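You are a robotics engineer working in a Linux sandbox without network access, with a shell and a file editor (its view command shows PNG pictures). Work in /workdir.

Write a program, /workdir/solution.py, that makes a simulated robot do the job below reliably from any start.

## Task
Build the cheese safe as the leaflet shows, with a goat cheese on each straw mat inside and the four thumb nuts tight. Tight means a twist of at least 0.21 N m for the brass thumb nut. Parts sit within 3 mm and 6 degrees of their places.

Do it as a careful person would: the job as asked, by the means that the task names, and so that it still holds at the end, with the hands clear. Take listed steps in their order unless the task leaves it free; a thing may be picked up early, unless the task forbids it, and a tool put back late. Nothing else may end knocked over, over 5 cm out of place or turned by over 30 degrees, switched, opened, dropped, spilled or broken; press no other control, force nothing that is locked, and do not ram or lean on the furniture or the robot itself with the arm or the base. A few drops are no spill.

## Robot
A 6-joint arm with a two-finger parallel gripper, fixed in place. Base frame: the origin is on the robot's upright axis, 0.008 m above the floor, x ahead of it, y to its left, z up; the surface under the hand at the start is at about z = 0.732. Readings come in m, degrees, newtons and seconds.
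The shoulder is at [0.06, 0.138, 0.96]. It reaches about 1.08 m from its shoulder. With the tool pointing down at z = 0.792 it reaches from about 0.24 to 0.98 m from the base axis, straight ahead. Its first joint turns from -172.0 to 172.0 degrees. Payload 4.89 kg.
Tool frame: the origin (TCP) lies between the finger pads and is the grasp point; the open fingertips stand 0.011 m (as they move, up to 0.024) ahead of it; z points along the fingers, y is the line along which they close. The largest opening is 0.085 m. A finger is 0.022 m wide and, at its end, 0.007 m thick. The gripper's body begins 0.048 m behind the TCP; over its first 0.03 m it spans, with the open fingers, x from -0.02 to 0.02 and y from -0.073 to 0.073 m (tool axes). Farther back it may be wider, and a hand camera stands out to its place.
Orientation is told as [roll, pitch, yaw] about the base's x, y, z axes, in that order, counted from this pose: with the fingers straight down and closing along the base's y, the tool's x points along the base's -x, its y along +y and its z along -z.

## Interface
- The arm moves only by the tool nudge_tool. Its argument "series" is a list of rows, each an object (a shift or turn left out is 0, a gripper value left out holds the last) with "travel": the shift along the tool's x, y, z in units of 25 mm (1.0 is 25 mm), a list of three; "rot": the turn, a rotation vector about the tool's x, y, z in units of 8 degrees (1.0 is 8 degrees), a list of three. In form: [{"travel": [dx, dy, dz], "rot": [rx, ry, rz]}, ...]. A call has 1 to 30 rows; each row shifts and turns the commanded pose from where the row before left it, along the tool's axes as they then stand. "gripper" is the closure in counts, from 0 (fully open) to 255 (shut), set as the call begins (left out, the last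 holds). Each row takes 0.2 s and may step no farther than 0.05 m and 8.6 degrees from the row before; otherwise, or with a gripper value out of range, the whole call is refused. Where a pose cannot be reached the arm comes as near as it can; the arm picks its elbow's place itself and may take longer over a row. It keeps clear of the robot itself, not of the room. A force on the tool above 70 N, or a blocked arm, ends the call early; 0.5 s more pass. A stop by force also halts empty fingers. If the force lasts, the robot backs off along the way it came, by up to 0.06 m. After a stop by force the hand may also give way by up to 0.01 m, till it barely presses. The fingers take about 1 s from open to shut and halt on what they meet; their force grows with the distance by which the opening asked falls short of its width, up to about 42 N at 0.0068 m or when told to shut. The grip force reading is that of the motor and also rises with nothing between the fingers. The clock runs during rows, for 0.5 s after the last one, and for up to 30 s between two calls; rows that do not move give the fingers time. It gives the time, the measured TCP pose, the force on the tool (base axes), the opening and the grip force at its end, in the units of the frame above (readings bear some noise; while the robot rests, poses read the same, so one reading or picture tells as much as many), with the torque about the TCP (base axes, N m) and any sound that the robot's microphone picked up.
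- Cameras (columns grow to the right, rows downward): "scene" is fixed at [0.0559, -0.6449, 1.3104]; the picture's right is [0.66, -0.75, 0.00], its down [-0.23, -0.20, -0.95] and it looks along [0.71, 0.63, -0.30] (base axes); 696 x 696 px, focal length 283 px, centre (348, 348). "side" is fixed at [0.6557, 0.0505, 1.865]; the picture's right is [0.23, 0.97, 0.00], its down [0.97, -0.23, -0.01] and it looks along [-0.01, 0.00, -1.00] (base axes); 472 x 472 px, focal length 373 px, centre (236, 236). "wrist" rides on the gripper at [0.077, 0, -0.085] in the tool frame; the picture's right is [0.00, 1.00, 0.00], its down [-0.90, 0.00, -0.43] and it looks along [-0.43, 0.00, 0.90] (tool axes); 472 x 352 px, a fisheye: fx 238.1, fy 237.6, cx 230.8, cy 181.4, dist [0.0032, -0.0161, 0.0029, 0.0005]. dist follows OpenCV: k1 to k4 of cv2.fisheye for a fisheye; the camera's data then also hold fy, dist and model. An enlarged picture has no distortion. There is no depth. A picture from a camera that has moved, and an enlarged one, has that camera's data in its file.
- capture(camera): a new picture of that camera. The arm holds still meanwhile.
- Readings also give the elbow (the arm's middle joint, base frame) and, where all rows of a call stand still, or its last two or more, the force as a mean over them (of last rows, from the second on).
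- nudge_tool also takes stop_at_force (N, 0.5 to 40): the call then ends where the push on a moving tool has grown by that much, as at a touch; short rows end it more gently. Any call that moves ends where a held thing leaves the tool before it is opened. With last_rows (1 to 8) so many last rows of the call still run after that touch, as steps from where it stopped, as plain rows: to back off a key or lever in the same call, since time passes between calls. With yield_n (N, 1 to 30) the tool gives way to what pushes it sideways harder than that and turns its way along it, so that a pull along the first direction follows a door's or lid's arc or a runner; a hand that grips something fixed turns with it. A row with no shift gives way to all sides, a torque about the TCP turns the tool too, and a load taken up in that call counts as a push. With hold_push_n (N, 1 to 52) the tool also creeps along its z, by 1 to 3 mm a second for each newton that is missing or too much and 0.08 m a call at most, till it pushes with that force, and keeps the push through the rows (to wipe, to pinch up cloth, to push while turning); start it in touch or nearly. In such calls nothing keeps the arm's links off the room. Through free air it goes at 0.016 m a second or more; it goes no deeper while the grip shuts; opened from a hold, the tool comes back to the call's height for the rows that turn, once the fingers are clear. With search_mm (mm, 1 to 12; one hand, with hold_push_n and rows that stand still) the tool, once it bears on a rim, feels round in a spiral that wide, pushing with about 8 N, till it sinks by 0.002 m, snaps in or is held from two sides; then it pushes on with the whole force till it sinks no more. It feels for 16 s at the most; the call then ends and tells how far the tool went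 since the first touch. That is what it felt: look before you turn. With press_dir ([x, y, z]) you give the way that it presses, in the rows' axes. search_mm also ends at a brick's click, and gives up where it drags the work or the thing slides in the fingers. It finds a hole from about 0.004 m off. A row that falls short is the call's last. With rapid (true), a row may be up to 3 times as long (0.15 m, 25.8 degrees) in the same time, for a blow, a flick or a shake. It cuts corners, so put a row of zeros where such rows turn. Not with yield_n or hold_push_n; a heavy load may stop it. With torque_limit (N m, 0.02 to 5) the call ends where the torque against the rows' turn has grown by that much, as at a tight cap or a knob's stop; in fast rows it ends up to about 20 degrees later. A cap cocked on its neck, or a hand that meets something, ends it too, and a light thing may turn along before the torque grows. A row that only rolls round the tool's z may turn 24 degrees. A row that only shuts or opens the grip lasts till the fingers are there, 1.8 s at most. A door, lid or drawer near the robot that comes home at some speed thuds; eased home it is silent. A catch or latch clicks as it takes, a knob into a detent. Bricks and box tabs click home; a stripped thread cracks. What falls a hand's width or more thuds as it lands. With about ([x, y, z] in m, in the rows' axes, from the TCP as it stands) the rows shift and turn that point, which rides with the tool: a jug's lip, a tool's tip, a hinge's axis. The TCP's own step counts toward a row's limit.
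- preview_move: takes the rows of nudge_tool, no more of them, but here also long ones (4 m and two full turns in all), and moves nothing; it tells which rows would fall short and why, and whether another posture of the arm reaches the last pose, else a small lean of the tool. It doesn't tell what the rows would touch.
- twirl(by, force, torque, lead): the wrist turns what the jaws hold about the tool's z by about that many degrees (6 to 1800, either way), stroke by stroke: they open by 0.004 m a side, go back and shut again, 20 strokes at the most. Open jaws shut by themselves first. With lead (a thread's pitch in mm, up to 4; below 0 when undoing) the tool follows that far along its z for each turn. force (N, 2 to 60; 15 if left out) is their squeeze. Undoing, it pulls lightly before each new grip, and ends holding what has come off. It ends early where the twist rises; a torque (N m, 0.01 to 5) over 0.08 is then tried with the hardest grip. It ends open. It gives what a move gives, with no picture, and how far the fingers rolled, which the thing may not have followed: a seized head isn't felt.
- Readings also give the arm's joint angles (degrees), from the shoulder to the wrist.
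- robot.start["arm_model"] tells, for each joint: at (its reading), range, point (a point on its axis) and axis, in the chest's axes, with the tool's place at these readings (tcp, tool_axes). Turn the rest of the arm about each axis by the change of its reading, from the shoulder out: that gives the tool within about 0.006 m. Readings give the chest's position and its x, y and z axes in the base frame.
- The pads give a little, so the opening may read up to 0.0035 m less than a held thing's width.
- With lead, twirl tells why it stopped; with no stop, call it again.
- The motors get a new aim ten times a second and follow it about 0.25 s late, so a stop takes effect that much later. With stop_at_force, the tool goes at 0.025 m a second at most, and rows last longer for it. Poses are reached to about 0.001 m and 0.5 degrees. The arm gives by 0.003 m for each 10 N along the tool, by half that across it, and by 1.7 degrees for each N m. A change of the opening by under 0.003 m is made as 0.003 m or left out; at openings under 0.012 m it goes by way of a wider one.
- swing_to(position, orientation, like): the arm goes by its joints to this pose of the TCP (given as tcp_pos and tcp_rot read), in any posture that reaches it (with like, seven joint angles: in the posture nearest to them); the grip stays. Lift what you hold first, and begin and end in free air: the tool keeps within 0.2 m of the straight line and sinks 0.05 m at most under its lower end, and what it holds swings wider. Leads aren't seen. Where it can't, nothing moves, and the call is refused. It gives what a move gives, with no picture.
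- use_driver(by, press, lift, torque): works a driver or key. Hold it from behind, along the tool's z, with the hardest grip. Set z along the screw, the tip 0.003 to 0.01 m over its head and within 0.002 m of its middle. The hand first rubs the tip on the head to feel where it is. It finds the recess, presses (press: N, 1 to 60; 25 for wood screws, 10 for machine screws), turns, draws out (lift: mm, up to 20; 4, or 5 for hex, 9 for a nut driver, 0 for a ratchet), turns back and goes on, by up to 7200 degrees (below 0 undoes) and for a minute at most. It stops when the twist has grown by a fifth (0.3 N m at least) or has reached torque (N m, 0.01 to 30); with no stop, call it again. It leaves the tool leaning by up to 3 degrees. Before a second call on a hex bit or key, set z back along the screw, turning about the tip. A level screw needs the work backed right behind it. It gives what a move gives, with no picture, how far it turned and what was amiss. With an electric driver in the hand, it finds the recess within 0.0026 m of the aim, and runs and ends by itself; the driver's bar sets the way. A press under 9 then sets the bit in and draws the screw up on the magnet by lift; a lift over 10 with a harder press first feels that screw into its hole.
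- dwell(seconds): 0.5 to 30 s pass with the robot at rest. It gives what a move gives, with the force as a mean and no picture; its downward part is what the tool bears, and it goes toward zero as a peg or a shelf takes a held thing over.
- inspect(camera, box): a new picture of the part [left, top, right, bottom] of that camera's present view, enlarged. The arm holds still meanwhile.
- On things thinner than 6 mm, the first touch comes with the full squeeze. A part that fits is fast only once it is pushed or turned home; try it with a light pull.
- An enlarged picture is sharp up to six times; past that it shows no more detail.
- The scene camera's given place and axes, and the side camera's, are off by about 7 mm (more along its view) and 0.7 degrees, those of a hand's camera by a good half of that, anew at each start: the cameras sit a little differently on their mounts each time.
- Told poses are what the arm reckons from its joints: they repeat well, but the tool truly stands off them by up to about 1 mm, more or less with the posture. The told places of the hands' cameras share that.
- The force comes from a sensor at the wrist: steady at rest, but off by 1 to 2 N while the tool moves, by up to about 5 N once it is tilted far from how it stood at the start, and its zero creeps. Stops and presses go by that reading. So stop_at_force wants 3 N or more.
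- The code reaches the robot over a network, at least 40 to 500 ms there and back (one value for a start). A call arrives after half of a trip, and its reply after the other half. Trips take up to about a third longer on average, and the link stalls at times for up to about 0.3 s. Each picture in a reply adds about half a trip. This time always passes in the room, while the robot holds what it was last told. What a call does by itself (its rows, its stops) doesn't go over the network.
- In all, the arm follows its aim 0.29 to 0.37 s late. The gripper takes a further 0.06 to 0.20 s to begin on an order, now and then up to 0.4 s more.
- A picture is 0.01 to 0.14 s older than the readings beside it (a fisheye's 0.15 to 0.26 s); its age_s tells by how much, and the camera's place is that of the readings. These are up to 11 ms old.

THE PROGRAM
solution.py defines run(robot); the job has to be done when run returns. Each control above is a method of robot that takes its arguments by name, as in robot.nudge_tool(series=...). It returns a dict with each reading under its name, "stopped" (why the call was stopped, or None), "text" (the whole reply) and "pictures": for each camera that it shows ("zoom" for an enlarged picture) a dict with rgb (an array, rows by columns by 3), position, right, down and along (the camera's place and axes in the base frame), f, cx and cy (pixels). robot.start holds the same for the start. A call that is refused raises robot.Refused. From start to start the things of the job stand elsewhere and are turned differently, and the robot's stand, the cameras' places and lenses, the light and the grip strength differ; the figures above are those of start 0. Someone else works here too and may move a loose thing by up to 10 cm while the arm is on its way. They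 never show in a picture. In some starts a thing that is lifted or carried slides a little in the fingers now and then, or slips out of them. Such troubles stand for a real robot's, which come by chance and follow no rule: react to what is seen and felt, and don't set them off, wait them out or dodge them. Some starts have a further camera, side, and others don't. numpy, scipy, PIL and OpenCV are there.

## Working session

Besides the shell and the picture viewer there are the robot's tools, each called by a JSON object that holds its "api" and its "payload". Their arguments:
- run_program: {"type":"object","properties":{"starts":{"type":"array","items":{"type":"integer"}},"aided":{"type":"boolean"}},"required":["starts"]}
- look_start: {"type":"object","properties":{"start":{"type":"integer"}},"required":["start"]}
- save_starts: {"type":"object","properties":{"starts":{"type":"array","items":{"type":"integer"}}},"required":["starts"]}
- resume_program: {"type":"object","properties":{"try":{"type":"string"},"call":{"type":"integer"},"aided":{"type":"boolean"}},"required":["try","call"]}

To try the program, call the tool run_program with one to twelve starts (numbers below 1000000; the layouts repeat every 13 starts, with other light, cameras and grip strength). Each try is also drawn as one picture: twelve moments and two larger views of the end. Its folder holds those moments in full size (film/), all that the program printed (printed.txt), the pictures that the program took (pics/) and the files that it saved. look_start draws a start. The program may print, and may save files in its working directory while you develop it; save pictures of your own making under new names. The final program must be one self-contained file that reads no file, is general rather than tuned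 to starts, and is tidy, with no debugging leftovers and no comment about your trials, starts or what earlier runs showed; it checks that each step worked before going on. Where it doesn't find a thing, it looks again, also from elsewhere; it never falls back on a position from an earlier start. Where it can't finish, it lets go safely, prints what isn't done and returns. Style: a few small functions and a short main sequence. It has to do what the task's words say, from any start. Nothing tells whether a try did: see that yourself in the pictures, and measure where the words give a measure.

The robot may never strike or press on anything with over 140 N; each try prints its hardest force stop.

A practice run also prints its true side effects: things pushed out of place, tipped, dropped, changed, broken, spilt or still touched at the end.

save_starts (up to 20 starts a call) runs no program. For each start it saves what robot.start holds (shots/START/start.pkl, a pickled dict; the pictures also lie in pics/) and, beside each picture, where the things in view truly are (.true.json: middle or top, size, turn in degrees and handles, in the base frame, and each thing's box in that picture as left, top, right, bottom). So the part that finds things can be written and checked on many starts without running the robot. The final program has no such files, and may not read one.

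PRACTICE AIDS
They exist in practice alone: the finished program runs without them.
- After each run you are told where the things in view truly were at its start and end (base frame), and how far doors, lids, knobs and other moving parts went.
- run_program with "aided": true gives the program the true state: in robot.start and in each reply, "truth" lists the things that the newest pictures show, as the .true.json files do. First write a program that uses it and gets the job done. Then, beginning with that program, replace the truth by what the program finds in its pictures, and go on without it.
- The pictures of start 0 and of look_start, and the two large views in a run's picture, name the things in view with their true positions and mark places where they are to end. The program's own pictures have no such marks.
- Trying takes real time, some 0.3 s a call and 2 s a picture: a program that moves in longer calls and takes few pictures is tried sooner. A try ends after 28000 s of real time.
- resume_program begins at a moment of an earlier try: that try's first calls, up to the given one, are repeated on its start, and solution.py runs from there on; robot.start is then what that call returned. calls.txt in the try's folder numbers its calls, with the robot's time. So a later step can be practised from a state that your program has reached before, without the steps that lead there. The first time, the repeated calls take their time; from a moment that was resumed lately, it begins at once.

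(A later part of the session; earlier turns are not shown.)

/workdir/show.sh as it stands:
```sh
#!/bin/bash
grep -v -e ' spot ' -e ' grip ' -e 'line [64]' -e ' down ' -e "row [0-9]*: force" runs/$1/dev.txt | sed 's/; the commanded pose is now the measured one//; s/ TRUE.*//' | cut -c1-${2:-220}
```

{"api": "run_program", "payload": {"starts": [0,2,3,4,7,8], "aided": true}}

```text
start 0: the program ran to its end; ended at 756 s after 258 calls; force stops 0; side effects: safe panel0 is still touched; picture: runs/015_start0/film.png
truly, at the start (base frame, m): grooved post middle [0.694, 0.184, 0.783], turned -77.0 degrees; grooved post middle [0.644, 0.23, 0.783], turned 15.0 degrees; grooved post middle [0.799, 0.265, 0.783], turned 162.0 degrees; grooved post middle [0.674, 0.327, 0.783], turned 65.0 degrees; short mesh panel middle [0.853, 0.19, 0.79], turned -87.0 degrees; short mesh panel middle [0.893, 0.192, 0.79], turned -87.0 degrees; long mesh panel middle [0.932, 0.194, 0.79], turned -87.0 degrees; long mesh panel middle [0.971, 0.196, 0.79], turned -87.0 degrees; round goat cheese middle [0.657, -0.241, 0.754], turned 119.0 degrees; round goat cheese middle [0.531, -0.236, 0.746], turned -97.0 degrees; cheese safe roof middle [0.834, -0.308, 0.75], turned 170.0 degrees; brass thumb nut middle [0.515, -0.056, 0.739], turned 79.0 degrees; brass thumb nut middle [0.597, 0.088, 0.739], turned 79.0 degrees; brass thumb nut middle [0.952, -0.068, 0.739], turned 68.0 degrees; brass thumb nut middle [0.959, 0.062, 0.739], turned -148.0 degrees; cheese safe base middle [0.793, -0.016, 0.8], turned -103.0 degrees
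truly, at the end (base frame, m): grooved post middle [0.715, -0.079, 0.8], turned -13.0 degrees; grooved post middle [0.747, 0.076, 0.8], turned -101.0 degrees; grooved post middle [0.865, 0.052, 0.8], turned 174.0 degrees; grooved post middle [0.835, -0.104, 0.8], turned 78.0 degrees; short mesh panel middle [0.814, 0.055, 0.921], turned 165.0 degrees; short mesh panel middle [0.893, 0.192, 0.79], turned -87.0 degrees; long mesh panel middle [0.932, 0.194, 0.79], turned -87.0 degrees; long mesh panel middle [0.971, 0.196, 0.79], turned -87.0 degrees; round goat cheese middle [0.784, -0.048, 0.763], turned -132.0 degrees; round goat cheese middle [0.798, 0.021, 0.763], turned -48.0 degrees; cheese safe roof middle [0.834, -0.308, 0.75], turned 170.0 degrees; brass thumb nut middle [0.515, -0.056, 0.739], turned 79.0 degrees; brass thumb nut middle [0.597, 0.088, 0.739], turned 79.0 degrees; brass thumb nut middle [0.952, -0.068, 0.739], turned 68.0 degrees; brass thumb nut middle [0.959, 0.062, 0.739], turned -148.0 degrees; cheese safe base middle [0.791, -0.014, 0.8], turned -101.0 degrees
Trying again: the short panel does not go into its place.
Not finished: the short panel does not go into its place.

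start 2: the program ran to its end; ended at 282 s after 141 calls; force stops 1, the hardest at 70 N; side effects: none; picture: runs/015_start2/film.png
truly, at the start (base frame, m): grooved post middle [0.487, 0.536, 0.798], turned -95.0 degrees; grooved post middle [0.398, 0.589, 0.798], turned 29.0 degrees; grooved post middle [0.326, 0.537, 0.798], turned -147.0 degrees; grooved post middle [0.542, 0.787, 0.798], turned 89.0 degrees; short mesh panel middle [0.574, 0.593, 0.805], turned -64.0 degrees; short mesh panel middle [0.61, 0.611, 0.805], turned -64.0 degrees; long mesh panel middle [0.647, 0.629, 0.805], turned -64.0 degrees; long mesh panel middle [0.684, 0.648, 0.805], turned -64.0 degrees; round goat cheese middle [0.397, 0.408, 0.759], turned -149.0 degrees; round goat cheese middle [0.386, 0.16, 0.759], turned 16.0 degrees; cheese safe roof middle [0.758, 0.14, 0.763], turned -157.0 degrees; brass thumb nut middle [0.268, 0.528, 0.752], turned 138.0 degrees; brass thumb nut middle [0.412, 0.497, 0.752], turned 109.0 degrees; brass thumb nut middle [0.733, 0.431, 0.752], turned 50.0 degrees; brass thumb nut middle [0.812, 0.436, 0.752], turned -27.0 degrees
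truly, at the end (base frame, m): grooved post middle [0.487, 0.536, 0.798], turned -95.0 degrees; grooved post middle [0.398, 0.589, 0.798], turned 29.0 degrees; grooved post middle [0.326, 0.537, 0.798], turned -147.0 degrees; grooved post middle [0.542, 0.787, 0.798], turned 89.0 degrees; short mesh panel middle [0.574, 0.593, 0.805], turned -64.0 degrees; short mesh panel middle [0.61, 0.611, 0.805], turned -64.0 degrees; long mesh panel middle [0.647, 0.629, 0.805], turned -64.0 degrees; long mesh panel middle [0.684, 0.648, 0.805], turned -64.0 degrees; round goat cheese middle [0.573, 0.428, 0.777], turned -82.0 degrees; round goat cheese middle [0.47, 0.285, 0.759], turned -41.0 degrees; cheese safe roof middle [0.758, 0.14, 0.763], turned -157.0 degrees; brass thumb nut middle [0.268, 0.528, 0.752], turned 138.0 degrees; brass thumb nut middle [0.412, 0.497, 0.752], turned 109.0 degrees; brass thumb nut middle [0.733, 0.431, 0.752], turned 50.0 degrees; brass thumb nut middle [0.812, 0.436, 0.752], turned -27.0 degrees; cheese slate middle [0.517, 0.167, 0.747], turned -83.0 degrees
Trying again: a part slipped out of the fingers.
Trying again: the fingers met something beside the cheese.
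Trying again: the fingers met something beside the cheese.
Trying again: the fingers met something beside the cheese.
Trying again: the fingers met something beside the cheese.
Trying again: the fingers met something beside the cheese.
Not finished: a cheese could not be fitted.

start 3: the program ran to its end; ended at 919 s after 292 calls; force stops 0; side effects: safe panel1 is still touched; picture: runs/015_start3/film.png
truly, at the start (base frame, m): grooved post middle [0.515, 0.444, 0.797], turned -56.0 degrees; grooved post middle [0.428, 0.454, 0.797], turned 28.0 degrees; grooved post middle [0.384, 0.519, 0.797], turned -171.0 degrees; grooved post middle [0.463, 0.565, 0.797], turned 102.0 degrees; short mesh panel middle [0.597, 0.501, 0.805], turned -72.0 degrees; short mesh panel middle [0.638, 0.514, 0.805], turned -72.0 degrees; long mesh panel middle [0.68, 0.527, 0.805], turned -72.0 degrees; long mesh panel middle [0.721, 0.541, 0.805], turned -72.0 degrees; round goat cheese middle [0.455, 0.042, 0.757], turned 120.0 degrees; round goat cheese middle [0.337, 0.171, 0.757], turned -42.0 degrees; cheese safe roof middle [0.73, -0.068, 0.761], turned -81.0 degrees; brass thumb nut middle [0.775, 0.347, 0.749], turned 168.0 degrees; brass thumb nut middle [0.403, 0.308, 0.749], turned -175.0 degrees; brass thumb nut middle [0.429, 0.243, 0.749], turned 12.0 degrees; brass thumb nut middle [0.782, 0.26, 0.749], turned 31.0 degrees; cheese slate middle [0.547, 0.068, 0.744], turned -85.0 degrees
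truly, at the end (base frame, m): grooved post middle [0.683, 0.205, 0.816], turned 90.0 degrees; grooved post middle [0.533, 0.369, 0.816], turned -85.0 degrees; grooved post middle [0.549, 0.193, 0.816], turned 3.0 degrees; grooved post middle [0.668, 0.38, 0.816], turned -170.0 degrees; short mesh panel middle [0.6, 0.374, 0.815], turned -176.0 degrees; short mesh panel middle [0.636, 0.207, 0.948], turned -164.0 degrees; long mesh panel middle [0.68, 0.527, 0.805], turned -72.0 degrees; long mesh panel middle [0.721, 0.541, 0.805], turned -72.0 degrees; round goat cheese middle [0.612, 0.248, 0.775], turned -145.0 degrees; round goat cheese middle [0.605, 0.326, 0.775], turned 53.0 degrees; cheese safe roof middle [0.73, -0.068, 0.761], turned -81.0 degrees; brass thumb nut middle [0.775, 0.347, 0.749], turned 168.0 degrees; brass thumb nut middle [0.403, 0.308, 0.749], turned -175.0 degrees; brass thumb nut middle [0.429, 0.243, 0.749], turned 12.0 degrees; brass thumb nut middle [0.782, 0.26, 0.749], turned 31.0 degrees; cheese safe base middle [0.609, 0.287, 0.817], turned -85.0 degrees
Trying again: the short panel does not go into its place.
Not finished: the short panel does not go into its place.

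start 4: the program ran to its end; ended at 708 s after 280 calls; force stops 0; side effects: safe panel1 is still touched; picture: runs/015_start4/film.png
truly, at the start (base frame, m): grooved post middle [0.441, 0.425, 0.789], turned -99.0 degrees; grooved post middle [0.523, 0.482, 0.789], turned 1.0 degrees; grooved post middle [0.508, 0.554, 0.789], turned -142.0 degrees; grooved post middle [0.591, 0.584, 0.789], turned 92.0 degrees; short mesh panel middle [0.676, 0.616, 0.796], turned -121.0 degrees; short mesh panel middle [0.713, 0.595, 0.796], turned -121.0 degrees; long mesh panel middle [0.749, 0.573, 0.796], turned -121.0 degrees; long mesh panel middle [0.785, 0.551, 0.796], turned -121.0 degrees; round goat cheese middle [0.418, 0.318, 0.75], turned 57.0 degrees; round goat cheese middle [0.442, 0.026, 0.75], turned -7.0 degrees; cheese safe roof middle [0.778, 0.007, 0.754], turned 13.0 degrees; brass thumb nut middle [0.775, 0.432, 0.742], turned -126.0 degrees; brass thumb nut middle [0.444, 0.628, 0.742], turned -22.0 degrees; brass thumb nut middle [0.409, 0.471, 0.742], turned 178.0 degrees; brass thumb nut middle [0.382, 0.185, 0.742], turned -15.0 degrees; cheese slate middle [0.558, 0.104, 0.737], turned -88.0 degrees
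truly, at the end (base frame, m): grooved post middle [0.567, 0.403, 0.807], turned -89.0 degrees; grooved post middle [0.571, 0.233, 0.807], turned 6.0 degrees; grooved post middle [0.701, 0.234, 0.807], turned 91.0 degrees; grooved post middle [0.698, 0.406, 0.807], turned -179.0 degrees; short mesh panel middle [0.633, 0.404, 0.807], turned -179.0 degrees; short mesh panel middle [0.643, 0.242, 0.941], turned -175.0 degrees; long mesh panel middle [0.749, 0.573, 0.796], turned -121.0 degrees; long mesh panel middle [0.785, 0.551, 0.796], turned -121.0 degrees; round goat cheese middle [0.635, 0.281, 0.768], turned 118.0 degrees; round goat cheese middle [0.633, 0.358, 0.768], turned 114.0 degrees; cheese safe roof middle [0.778, 0.007, 0.754], turned 13.0 degrees; brass thumb nut middle [0.775, 0.432, 0.742], turned -126.0 degrees; brass thumb nut middle [0.444, 0.628, 0.742], turned -22.0 degrees; brass thumb nut middle [0.409, 0.471, 0.742], turned 178.0 degrees; brass thumb nut middle [0.382, 0.185, 0.742], turned -15.0 degrees; cheese safe base middle [0.634, 0.319, 0.808], turned -89.0 degrees
Trying again: the short panel does not go into its place.
Not finished: the short panel does not go into its place.

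start 7: the program ran to its end; ended at 1670 s after 475 calls; force stops 0; side effects: none; picture: runs/015_start7/film.png
truly, at the start (base frame, m): grooved post middle [0.419, 0.469, 0.791], turned -57.0 degrees; grooved post middle [0.35, 0.568, 0.791], turned 2.0 degrees; grooved post middle [0.367, 0.615, 0.791], turned -174.0 degrees; grooved post middle [0.38, 0.701, 0.791], turned 68.0 degrees; short mesh panel middle [0.489, 0.652, 0.798], turned -107.0 degrees; short mesh panel middle [0.526, 0.64, 0.798], turned -107.0 degrees; long mesh panel middle [0.563, 0.628, 0.798], turned -107.0 degrees; long mesh panel middle [0.6, 0.617, 0.798], turned -107.0 degrees; round goat cheese middle [0.72, 0.339, 0.755], turned 45.0 degrees; round goat cheese middle [0.377, 0.209, 0.755], turned -121.0 degrees; cheese safe roof middle [0.685, 0.167, 0.759], turned 77.0 degrees; brass thumb nut middle [0.318, 0.402, 0.748], turned -152.0 degrees; brass thumb nut middle [0.73, 0.554, 0.748], turned -53.0 degrees; brass thumb nut middle [0.372, 0.524, 0.748], turned 137.0 degrees; brass thumb nut middle [0.752, 0.427, 0.748], turned -51.0 degrees; cheese slate middle [0.496, 0.178, 0.744], turned -82.0 degrees
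truly, at the end (base frame, m): grooved post middle [0.48, 0.471, 0.808], turned -83.0 degrees; grooved post middle [0.502, 0.315, 0.808], turned 7.0 degrees; grooved post middle [0.622, 0.332, 0.808], turned 98.0 degrees; grooved post middle [0.6, 0.488, 0.808], turned -172.0 degrees; short mesh panel middle [0.54, 0.479, 0.808], turned -172.0 degrees; short mesh panel middle [0.562, 0.324, 0.808], turned -172.0 degrees; long mesh panel middle [0.491, 0.393, 0.808], turned -82.0 degrees; long mesh panel middle [0.611, 0.41, 0.808], turned -82.0 degrees; round goat cheese middle [0.556, 0.367, 0.772], turned 83.0 degrees; round goat cheese middle [0.546, 0.436, 0.772], turned -23.0 degrees; cheese safe roof middle [0.551, 0.402, 0.877], turned 98.0 degrees; brass thumb nut middle [0.48, 0.471, 0.876], turned -136.0 degrees; brass thumb nut middle [0.6, 0.488, 0.876], turned 46.0 degrees; brass thumb nut middle [0.502, 0.315, 0.876], turned 91.0 degrees; brass thumb nut middle [0.621, 0.332, 0.876], turned 48.0 degrees; cheese safe base middle [0.551, 0.402, 0.809], turned -82.0 degrees

start 8: the program ran to its end; ended at 599 s after 258 calls; force stops 0; side effects: safe panel0 is still touched; picture: runs/015_start8/film.png
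truly, at the start (base frame, m): grooved post middle [0.502, 0.444, 0.795], turned -104.0 degrees; grooved post middle [0.454, 0.483, 0.795], turned -8.0 degrees; grooved post middle [0.534, 0.526, 0.795], turned 164.0 degrees; grooved post middle [0.523, 0.594, 0.795], turned 83.0 degrees; short mesh panel middle [0.676, 0.542, 0.802], turned -109.0 degrees; short mesh panel middle [0.714, 0.529, 0.802], turned -109.0 degrees; long mesh panel middle [0.752, 0.516, 0.802], turned -109.0 degrees; long mesh panel middle [0.79, 0.503, 0.802], turned -109.0 degrees; round goat cheese middle [0.427, 0.198, 0.758], turned -35.0 degrees; round goat cheese middle [0.371, 0.018, 0.758], turned 125.0 degrees; cheese safe roof middle [0.747, -0.058, 0.762], turned 14.0 degrees; brass thumb nut middle [0.399, 0.323, 0.751], turned -155.0 degrees; brass thumb nut middle [0.47, 0.36, 0.751], turned 14.0 degrees; brass thumb nut middle [0.524, -0.056, 0.751], turned 58.0 degrees; brass thumb nut middle [0.356, 0.189, 0.751], turned -170.0 degrees
truly, at the end (base frame, m): grooved post middle [0.575, 0.195, 0.812], turned -8.0 degrees; grooved post middle [0.592, 0.355, 0.812], turned -102.0 degrees; grooved post middle [0.697, 0.181, 0.812], turned 83.0 degrees; grooved post middle [0.715, 0.343, 0.812], turned 172.0 degrees; short mesh panel middle [0.664, 0.335, 0.941], turned 171.0 degrees; short mesh panel middle [0.714, 0.529, 0.802], turned -109.0 degrees; long mesh panel middle [0.752, 0.516, 0.802], turned -109.0 degrees; long mesh panel middle [0.79, 0.503, 0.802], turned -109.0 degrees; round goat cheese middle [0.641, 0.233, 0.775], turned 48.0 degrees; round goat cheese middle [0.649, 0.305, 0.775], turned -121.0 degrees; cheese safe roof middle [0.747, -0.058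, 0.762], turned 14.0 degrees; brass thumb nut middle [0.399, 0.323, 0.751], turned -155.0 degrees; brass thumb nut middle [0.47, 0.36, 0.751], turned 14.0 degrees; brass thumb nut middle [0.524, -0.056, 0.751], turned 58.0 degrees; brass thumb nut middle [0.356, 0.189, 0.751], turned -170.0 degrees; cheese safe base middle [0.645, 0.269, 0.813], turned -96.0 degrees
Trying again: the short panel does not go into its place.
Not finished: the short panel does not go into its place.
```

```bash
cd /workdir; ./show.sh 015_start8 200 | sed -n '/take post/,$p' | grep -v -e 'since the first' -e ' shut ' -e 'sight base' | head -75
```

```text
89/191  take post (454.59 482.15 847.13 | -0.17 -0.30 -8.22) (0.07 -0.20 -0.93 | -0.17 -0.30 -0.02) 1.00 1.00
96/203  in hand (-0.01 -0.60 -0.95 | -0.25 -0.14 0.43) 0.98
100/209    line 2.5 [[-0.26, 0.35, 2.97], [-0.4, 0.48, 2.88]] [ 0.07  0.14 -0.31]
101/212   lower False 115.8 [-1.5  0.2  1.3] [-0.01 -0.26  0.  ] (0.13 0.28 110.51 | -0.07 0.24 0.31)
102/224   search 32.1 [-1.2 -0.7  0.5] [ 0.04 -0.18  0.  ] (-0.50 -0.52 30.61 | 0.14 -0.35 0.11)
103/225   inward [-1.8 -0.6  1.1] [ 0.13 -0.2  -0.01] (0.21 -0.15 30.61 | 0.03 -0.06 0.11)
104/230   lower False -0.9 [-0.4 -0.7  0.9] [ 0.13 -0.09  0.  ] (0.45 -0.03 -0.89 | 0.03 -0.06 0.11)
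108/236  sight post (0.64 0.25 -0.03 | -0.00 0.00 0.39) 0.95
112/241  sight rod (0.05 -0.17 1.30 | -0.00 -0.00 -0.00) 1.00 
118/250  take post (501.17 443.92 847.76 | -0.05 -0.28 -104.49) (0.04 -0.08 -0.30 | -0.05 -0.28 -0.02) 1.00 1.00
125/263  in hand (0.01 -0.36 0.92 | -0.14 0.25 0.48) 0.89
129/269    line 2.5 [[-0.73, -0.05, 2.33], [-0.71, -0.08, 2.49]] [ 0.24 -0.13  0.05]
130/272   lower False 114.2 [-1.3 -0.7  0.3] [ 0.08 -0.23 -0.01] (-0.64 -0.32 109.00 | 0.13 -0.24 -0.05)
131/283   search 30.6 [-1.2 -1.   0.4] [ 0.15 -0.26  0.01] (-0.31 -0.00 29.20 | 0.44 -0.54 -0.06)
132/284   inward [-1.7 -0.1 -0.4] [ 0.04 -0.28  0.01] (0.65 -0.08 29.10 | 0.03 -0.04 0.45)
133/289   lower True -1.8 [-1.5 -0.7  3.1] [ 0.09 -0.16  0.  ] (0.59 0.47 -1.70 | -0.07 -0.04 0.45)
137/294  sight post (0.40 0.14 -0.34 | 0.00 0.00 0.75) 0.93
141/300  sight rod (0.18 -0.32 1.30 | 0.00 0.00 -0.00) 0.98 
147/310  take post (533.45 525.76 847.88 | 0.59 0.19 163.94) (-0.23 -0.01 -0.53 | 0.59 0.19 0.12) 0.99 1.00
154/322  in hand (0.10 -0.64 0.33 | -0.02 0.05 0.10) 0.92
158/328    line 2.5 [[-0.66, -0.04, 3.0], [-0.72, 0.02, 2.73]] [ 0.3  -0.33 -0.13]
161/343   lower False 5.6 [-1.1 -0.5  0.6] [ 0.08 -0.21  0.01] (0.12 -0.19 5.35 | -0.33 0.30 0.13)
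162/353   search -1.6 [-1.3  0.   1.2] [ 0.   -0.25  0.01] (-1.73 0.26 -1.55 | -0.23 0.10 -0.66)
166/359  sight post (-2.00 1.01 -0.33 | -0.01 0.00 -0.77) 0.84
170/365  sight rod (-1.91 -0.64 1.42 | 0.00 -0.00 -0.00) 1.00 
176/374  take post (522.29 594.13 847.51 | -0.23 0.06 83.24) (-0.10 0.03 -0.63 | -0.23 0.06 -0.07) 1.00 1.00
183/387  in hand (-0.23 -0.28 0.23 | 0.52 0.07 0.19) 0.86
187/393    line 2.5 [[-0.3, -0.03, 2.61], [-0.36, 0.03, 2.57]] [-0.   -0.11 -0.14]
188/395   lower False 127.9 [-1.7 -0.5  1.2] [ 0.06 -0.33  0.01] (0.62 0.47 122.08 | -0.11 -0.00 0.14)
189/401   search 114.1 [-1.1 -0.9  1.5] [ 0.1  -0.13  0.01] (-1.30 2.73 108.87 | -0.51 -0.21 0.04)
190/403   lower False 114.1 [-0.9 -0.8  1. ] [ 0.13 -0.16  0.01] (-1.30 2.74 108.87 | -0.61 -0.21 0.04)
191/413   search 30.2 [-1.1 -0.2  0.3] [ 0.05 -0.17  0.  ] (-1.73 1.62 28.77 | -0.01 -0.50 0.04)
192/414   inward [ 3.1 -1.  -2.1] [ 0.12 -0.23  0.  ] (-0.23 1.54 28.48 | -0.01 0.30 0.04)
193/417   lower False 14.3 [ 0.1 -0.2 -0.5] [ 0.   -0.16  0.01] (-0.32 1.31 13.68 | -0.01 0.20 0.04)
194/424   search -2.4 [-1.7 -1.1  0.6] [-0.05 -0.19 -0.01] (-1.36 0.29 -2.33 | 0.09 -0.10 -0.06)
198/430  sight post (-0.57 1.33 -0.17 | -0.00 0.00 0.11) 0.90
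200/432  sight post (-0.50 1.25 0.07 | -0.00 0.00 0.12) 0.94
202/435  sight post (1.59 1.22 -0.01 | -0.00 -0.00 -0.07) 0.90
202/435   grooves -0.86 1.44 0.18 span -109.25
208/445  take short panel (675.75 542.43 854.41 | -0.26 0.08 70.93) (0.16 0.03 -0.76 | -0.26 0.08 0.02) 0.96 0.95
215/457  in hand (0.37 0.08 -1.99 | 0.05 1.44 -0.98) 0.86
219/463    line 2.5 [[-0.67, 0.6, 2.67], [-0.66, 0.46, 2.93]] [ 0.09 -0.14  0.07]
220/465   lower False 108.2 [-1.   0.1 -0.1] [-0.04 -0.15  0.01] (-0.81 0.65 103.30 | -0.10 -0.44 -0.07)
221/472   search 100.0 [-1.2 -0.5  0.5] [ 0.08 -0.12  0.02] (-7.54 0.26 95.46 | 0.29 -1.15 -0.46)
222/474   lower False 99.3 [-2.4 -0.3  0.2] [ 0.07 -0.15  0.02] (-7.94 0.23 94.76 | 0.29 -1.25 -0.47)
223/478   search 91.1 [-1.7 -1.  -0.6] [ 0.12 -0.1   0.06] (-14.98 0.72 86.99 | 0.36 -2.85 -1.06)
224/479   lower False 90.5 [-3.7 -0.3  0. ] [ 0.09 -0.04  0.02] (-15.37 0.79 86.37 | 0.46 -2.65 -0.96)
225/485   search 88.0 [ 1.  -1.4  0.5] [ 0.12 -0.16  0.05] (-16.85 1.23 84.03 | -0.15 -3.44 -0.58)
226/486   lower False 88.1 [-1.  -0.6  1. ] [ 0.14 -0.26  0.03] (-16.93 1.02 84.04 | -0.15 -3.54 -0.58)
227/494   search 87.6 [ 3.7  0.6 -0.8] [ 0.1  -0.18  0.07] (-18.37 -0.25 83.60 | 0.43 -4.35 0.34)
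230/496  in hand (1.23 -0.30 -2.53 | -0.48 0.56 -0.03) 0.59
234/502    line 2.5 [[-1.72, 0.61, 4.3], [-1.72, 0.7, 4.46]] [ 0.01 -0.08 -0.05]
235/505   lower False 89.3 [-10.6  -0.8   6. ] [-0.08 -0.19 -0.1 ] (-3.61 0.40 85.24 | -0.10 0.22 -0.15)
236/513   search 73.7 [-1.  -0.8  0.9] [ 0.   -0.1  -0.02] (-7.22 -2.96 70.35 | -0.34 -1.87 -0.26)
237/514   lower False 73.2 [-1.2 -0.6  0.3] [ 0.07 -0.07  0.01] (-7.54 -2.90 69.85 | -0.24 -1.98 -0.36)
238/523   search 62.5 [-0.6 -0.2  1.1] [ 0.02 -0.02  0.  ] (-12.75 -4.75 59.64 | -0.57 -3.77 0.23)
239/524   lower False 62.5 [ 0.  -0.2  0.4] [ 0.03 -0.06  0.  ] (-12.86 -4.75 59.64 | -0.67 -3.87 0.23)
240/530   search 63.0 [ 0.1 -1.1  1.2] [ 0.13 -0.09  0.02] (-14.52 -5.82 60.07 | -0.29 -4.58 2.44)
241/532   lower False 62.2 [-0.5 -0.6  0.4] [ 0.02 -0.2  -0.01] (-13.70 -6.15 59.38 | -0.29 -4.68 2.34)
242/549   search 61.1 [ 4.9 -0.4  6.8] [ 0.14 -0.19 -0.03] (-12.48 -8.93 58.27 | -0.49 -4.57 -1.77)
245/551  in hand (0.28 -0.26 -3.49 | -0.88 -1.61 -0.24) 0.59
249/557    line 2.5 [[-0.32, -0.37, 2.86], [-0.32, -0.52, 3.53]] [ 0.43 -0.38  0.08]
250/561   lower False 84.4 [-1.  -0.9  0. ] [ 0.1  -0.14  0.01] (-1.03 1.64 80.58 | -0.45 -0.67 -0.18)
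251/566   search 71.1 [-1.4 -0.7  1.3] [ 0.08 -0.18  0.04] (-4.65 -0.10 67.86 | -0.99 -2.36 -1.48)
252/567   lower False 71.1 [-1.4 -0.3  1. ] [ 0.05 -0.22  0.03] (-4.67 -0.10 67.86 | -0.99 -2.46 -1.48)
253/574   search 63.4 [-1.8  0.3  0.9] [ 0.01 -0.24  0.02] (-10.36 -2.18 60.48 | -1.70 -2.95 0.61)
254/576   lower False 63.4 [-1.6  0.3  0.7] [-0.01 -0.23  0.02] (-10.45 -2.18 60.48 | -1.70 -2.85 0.61)
255/582   search 63.5 [ 0.1 -0.6  1.4] [ 0.13 -0.1   0.01] (-12.20 -8.36 60.60 | -0.92 -3.76 -2.18)
256/584   lower False 62.6 [-0.3 -1.1  0.4] [ 0.13 -0.14  0.02] (-11.57 -8.70 59.70 | -0.92 -3.76 -2.18)
257/596   search 18.9 [ 1.6 -1.4  3.5] [ 0.04 -0.13 -0.02] (3.33 -9.97 17.99 | -0.53 4.53 -3.27)
258/599 TROUBLE the short panel does not go into its place
```

```bash
cd /workdir && ./show.sh 015_start7 260 | sed -n '/take short/,$p' | grep -v -e '^tcp_rot' -e '^joint' -e '^elbow' -e '^chest' -e 'sight post' -e '^grip' | head -100
```

```text
232/575  take short panel (489.59 651.63 848.70 | 0.09 -0.17 72.56) (-0.11 0.18 -0.60 | 0.09 -0.17 -0.04) 1.00 1.00
235/581  shut 0.0056 0.0055541818469313 33.8 [-0.3 -0.6  0.3]
239/588  in hand (-0.36 0.15 1.00 | -0.01 0.05 -0.27) 0.87
243/595    line 2.5 [[0.59, -0.15, 2.24], [0.6, -0.41, 2.21]] [-0.27  0.03  0.14]
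245/608   lower False -2.4 [-0.6 -0.5  0.6] [ 0.08 -0.04  0.02] (1.29 -0.44 -2.25 | 0.27 0.03 -0.14)
249/615  sight short panel (0.82 1.55 0.40 | -0.00 -0.00 0.07) 1.00
253/622   grooves -1.11 -0.67 0.03 span -110.03
259/635  take short panel (526.54 640.20 848.42 | 0.00 -0.10 72.61) (-0.22 0.18 -0.69 | 0.00 -0.10 0.01) 1.00 1.00
262/641  shut 0.0056 0.0055541818469313 34.0 [-0.7 -0.7  0.2]
266/648  in hand (0.78 0.30 -0.26 | -0.05 0.01 -0.04) 0.93
270/655    line 2.5 [[0.19, -0.76, 2.5], [0.16, -0.33, 2.3]] [ 0.2   0.1  -0.23]
272/668   lower False -1.0 [-0.3 -0.3  0.4] [ 0.05 -0.1   0.01] (0.35 -0.10 -0.97 | -0.20 -0.00 0.23)
276/675  sight short panel (-0.26 -1.23 0.77 | -0.00 0.00 0.28) 0.95
280/682   grooves 1.32 -1.66 0.43 span -149.22
286/696  take long panel (563.75 628.45 848.88 | 0.07 -0.22 72.64) (-0.03 0.03 -0.02 | 0.07 -0.22 0.02) 1.00 1.00
289/702  shut 0.0056 0.0055541818469313 33.3 [ 0.  -0.7  0.4]
293/708  in hand (0.48 0.09 -1.00 | 0.18 0.03 0.15) 0.92
297/716    line 2.5 [[-0.1, 0.04, 1.58], [-0.08, -0.37, 1.89]] [-0.   -0.12  0.16]
299/728   lower False 0.2 [-0.2 -0.5  0.6] [ 0.14 -0.07  0.  ] (-0.20 -0.08 0.17 | 0.00 -0.12 -0.16)
303/735  sight long panel (0.48 -1.76 0.82 | -0.00 -0.00 0.48) 1.00
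307/742   grooves -1.20 1.14 0.03 span -149.47
313/753  take long panel (600.76 616.75 849.83 | 0.12 -1.35 72.56) (-0.20 0.26 0.58 | 0.12 -1.35 -0.08) 1.00 1.00
316/760  shut 0.0056 0.0055541818469313 33.8 [-0.7 -0.3  0.4]
320/766  in hand (0.55 0.36 0.52 | 0.10 0.09 0.21) 0.92
324/773    line 2.5 [[0.02, 0.81, 3.4], [0.04, 0.25, 3.04]] [0.11 0.14 0.23]
326/786   lower False 0.0 [-0.7 -0.3  0.2] [-0.01 -0.1   0.02] (0.35 -0.14 0.02 | -0.11 -0.06 -0.13)
330/792  sight long panel (-0.05 0.60 0.48 | 0.00 0.00 0.16) 1.00
336/803  take roof (685.96 166.72 749.61 | 0.06 -0.14 76.59) (-0.15 0.01 0.05 | 0.09 -0.13 -0.02) 1.00 1.00
339/810  shut 0.0128 0.012496909155595426 36.1 [-0.6 -0.4  0.5]
343/816  in hand (-0.50 -0.02 0.02 | 0.03 0.03 -0.18) 0.90
347/823    line 2.5 [[0.56, -0.41, 3.23], [0.02, 0.25, 1.64]] [ 0.24  0.28 -0.2 ]
348/825   lower False 18.5 [-0.8 -0.6 -1.4] [ 0.07 -0.12  0.02] (0.55 0.06 17.08 | 0.06 0.08 0.30)
349/829       [nudge_tool] STOP ['the tool went since the first touch: [-0.0003, -0.001, -0.0117]', 'stopped in row 1: it sank and bears again, or is held from two sides']
349/829   search 5.4 [-0.3 -0.5  0.1] [ 0.14 -0.02 -0.02] (-0.52 0.39 4.98 | -0.04 0.08 0.30)
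350/831   lower False 5.4 [-1.4 -0.9  2.8] [-0.31 -0.01 -0.02] (-0.44 0.59 4.99 | -0.04 -0.02 0.30)
351/842       [nudge_tool] STOP ['the tool went since the first touch: [-0.0009, 0.0003, -0.0001]', 'stopped in row 1: it sank and bears again, or is held from two sides']
351/842   search -1.2 [-0.9 -0.5  0.1] [ 0.17 -0.04  0.01] (-0.05 1.35 -1.11 | -0.04 0.18 0.70)
355/848  sight roof (-0.01 1.13 -0.92 | -0.00 0.02 0.42) 0.92
357/852  sight rod (-0.08 1.53 0.75 | 0.00 -0.00 -0.00) 0.75 
363/865  take thumb nut (318.75 402.64 756.16 | 0.01 0.17 -0.00) (0.08 0.08 -0.47 | 0.01 0.17 -0.00) 1.00 1.00
366/871  shut 0.024 0.02351270315200917 36.2 [-0.6 -0.8  0.2]
370/877  in hand (-0.10 0.28 0.68 | 0.21 -0.54 0.00) 0.98
374/884    line 2.5 [[-0.29, -0.22, 3.06], [-0.34, -0.17, 3.1]] [-0.04 -0.06 -0.11]
375/886   lower False -2.0 [-0.3 -1.3  0.2] [ 0.04 -0.04  0.01] (-0.17 -0.61 -1.82 | -0.02 -0.08 0.11)
376/950  twirl t: 950.2
tcp_pos: [0.4807, 0.471, 0.9034]
force: [-0.7, -0.5, -0.4]
mean force: [-0.74, -0.5, -0.48]
moment: [0.07, -0.1, -0.01]
fingers rolled: 1020.0
strokes: 7
378/1014  twirl t: 1014.3
tcp_pos: [0.4806, 0.4709, 0.9018]
force: [-0.3, -0.3, -0.3]
mean force: [-0.43, -0.28, -0.22]
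moment: [0.04, -0.05, 0.0]
fingers rolled: 900.0
strokes: 6
380/1049  twirl t: 1049.4
tcp_pos: [0.4806, 0.4709, 0.9018]
force: [-0.6, -0.6, 0.2]
mean force: [-0.52, -0.6, 0.17]
moment: [0.08, -0.1, 0.01]
fingers rolled: 207.0
strokes: 4
stopped: the twist at the wrist rose to the torque asked for
385/1056  sight thumb nut (-0.99 1.94 -7.86 | -0.00 -0.00 0.01) 1.00
387/1060  sight rod (-1.10 0.36 2.34 | 0.00 0.00 -0.00) 0.96 
393/1072  take thumb nut (372.91 524.31 756.68 | -0.43 0.06 0.01) (0.01 -0.14 0.21 | -0.43 0.06 0.01) 1.00 1.00
396/1079  shut 0.0232 0.02351270315200917 36.1 [-0.8 -0.6  0.2]
400/1085  in hand (-0.12 0.41 1.22 | -0.05 -1.45 -0.00) 0.94
404/1092    line 2.5 [[-0.42, 0.1, 2.91], [-0.55, 0.23, 2.81]] [-0.1   0.13 -0.32]
405/1094   lower False -1.2 [ 0.  -0.2  0.3] [ 0.03 -0.04  0.02] (-0.34 0.46 -1.14 | -0.06 0.16 0.31)
406/1159  twirl t: 1159.4
tcp_pos: [0.503, 0.3152, 0.9043]
force: [-0.2, -0.2, -0.4]
mean force: [-0.1, -0.37, -0.3]
moment: [0.03, -0.04, 0.02]
fingers rolled: 1040.0
strokes: 7
408/1224  twirl t: 1223.7
tcp_pos: [0.5031, 0.315, 0.9028]
force: [-0.2, -0.6, -0.3]
mean force: [-0.31, -0.58, -0.48]
moment: [0.08, -0.04, 0.01]
fingers rolled: 900.0
strokes: 6
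410/1258  twirl t: 1258.1
tcp_pos: [0.5031, 0.3151, 0.903]
force: [-0.4, -0.4, -0.2]
mean force: [-0.42, -0.31, -0.23]
moment: [0.05, -0.07, -0.01]
fingers rolled: 207.0
strokes: 4
stopped: the twist at the wrist rose to the torque asked for
415/1265  sight thumb nut (-1.21 0.58 -7.94 | 0.00 -0.00 0.01) 1.00
417/1268  sight rod (0.06 0.32 2.43 | 0.00 0.00 -0.00) 1.00 
423/1281  take thumb nut (751.98 427.14 757.10 | -0.37 0.28 0.01) (-0.01 -0.06 0.87 | -0.37 0.28 0.01) 1.00 1.00
426/1287  shut 0.0236 0.02351270315200917 35.6 [-0.4 -0.4  0.4]
430/1293  in hand (-0.96 0.28 2.34 | 0.20 -1.48 0.00) 0.94
```

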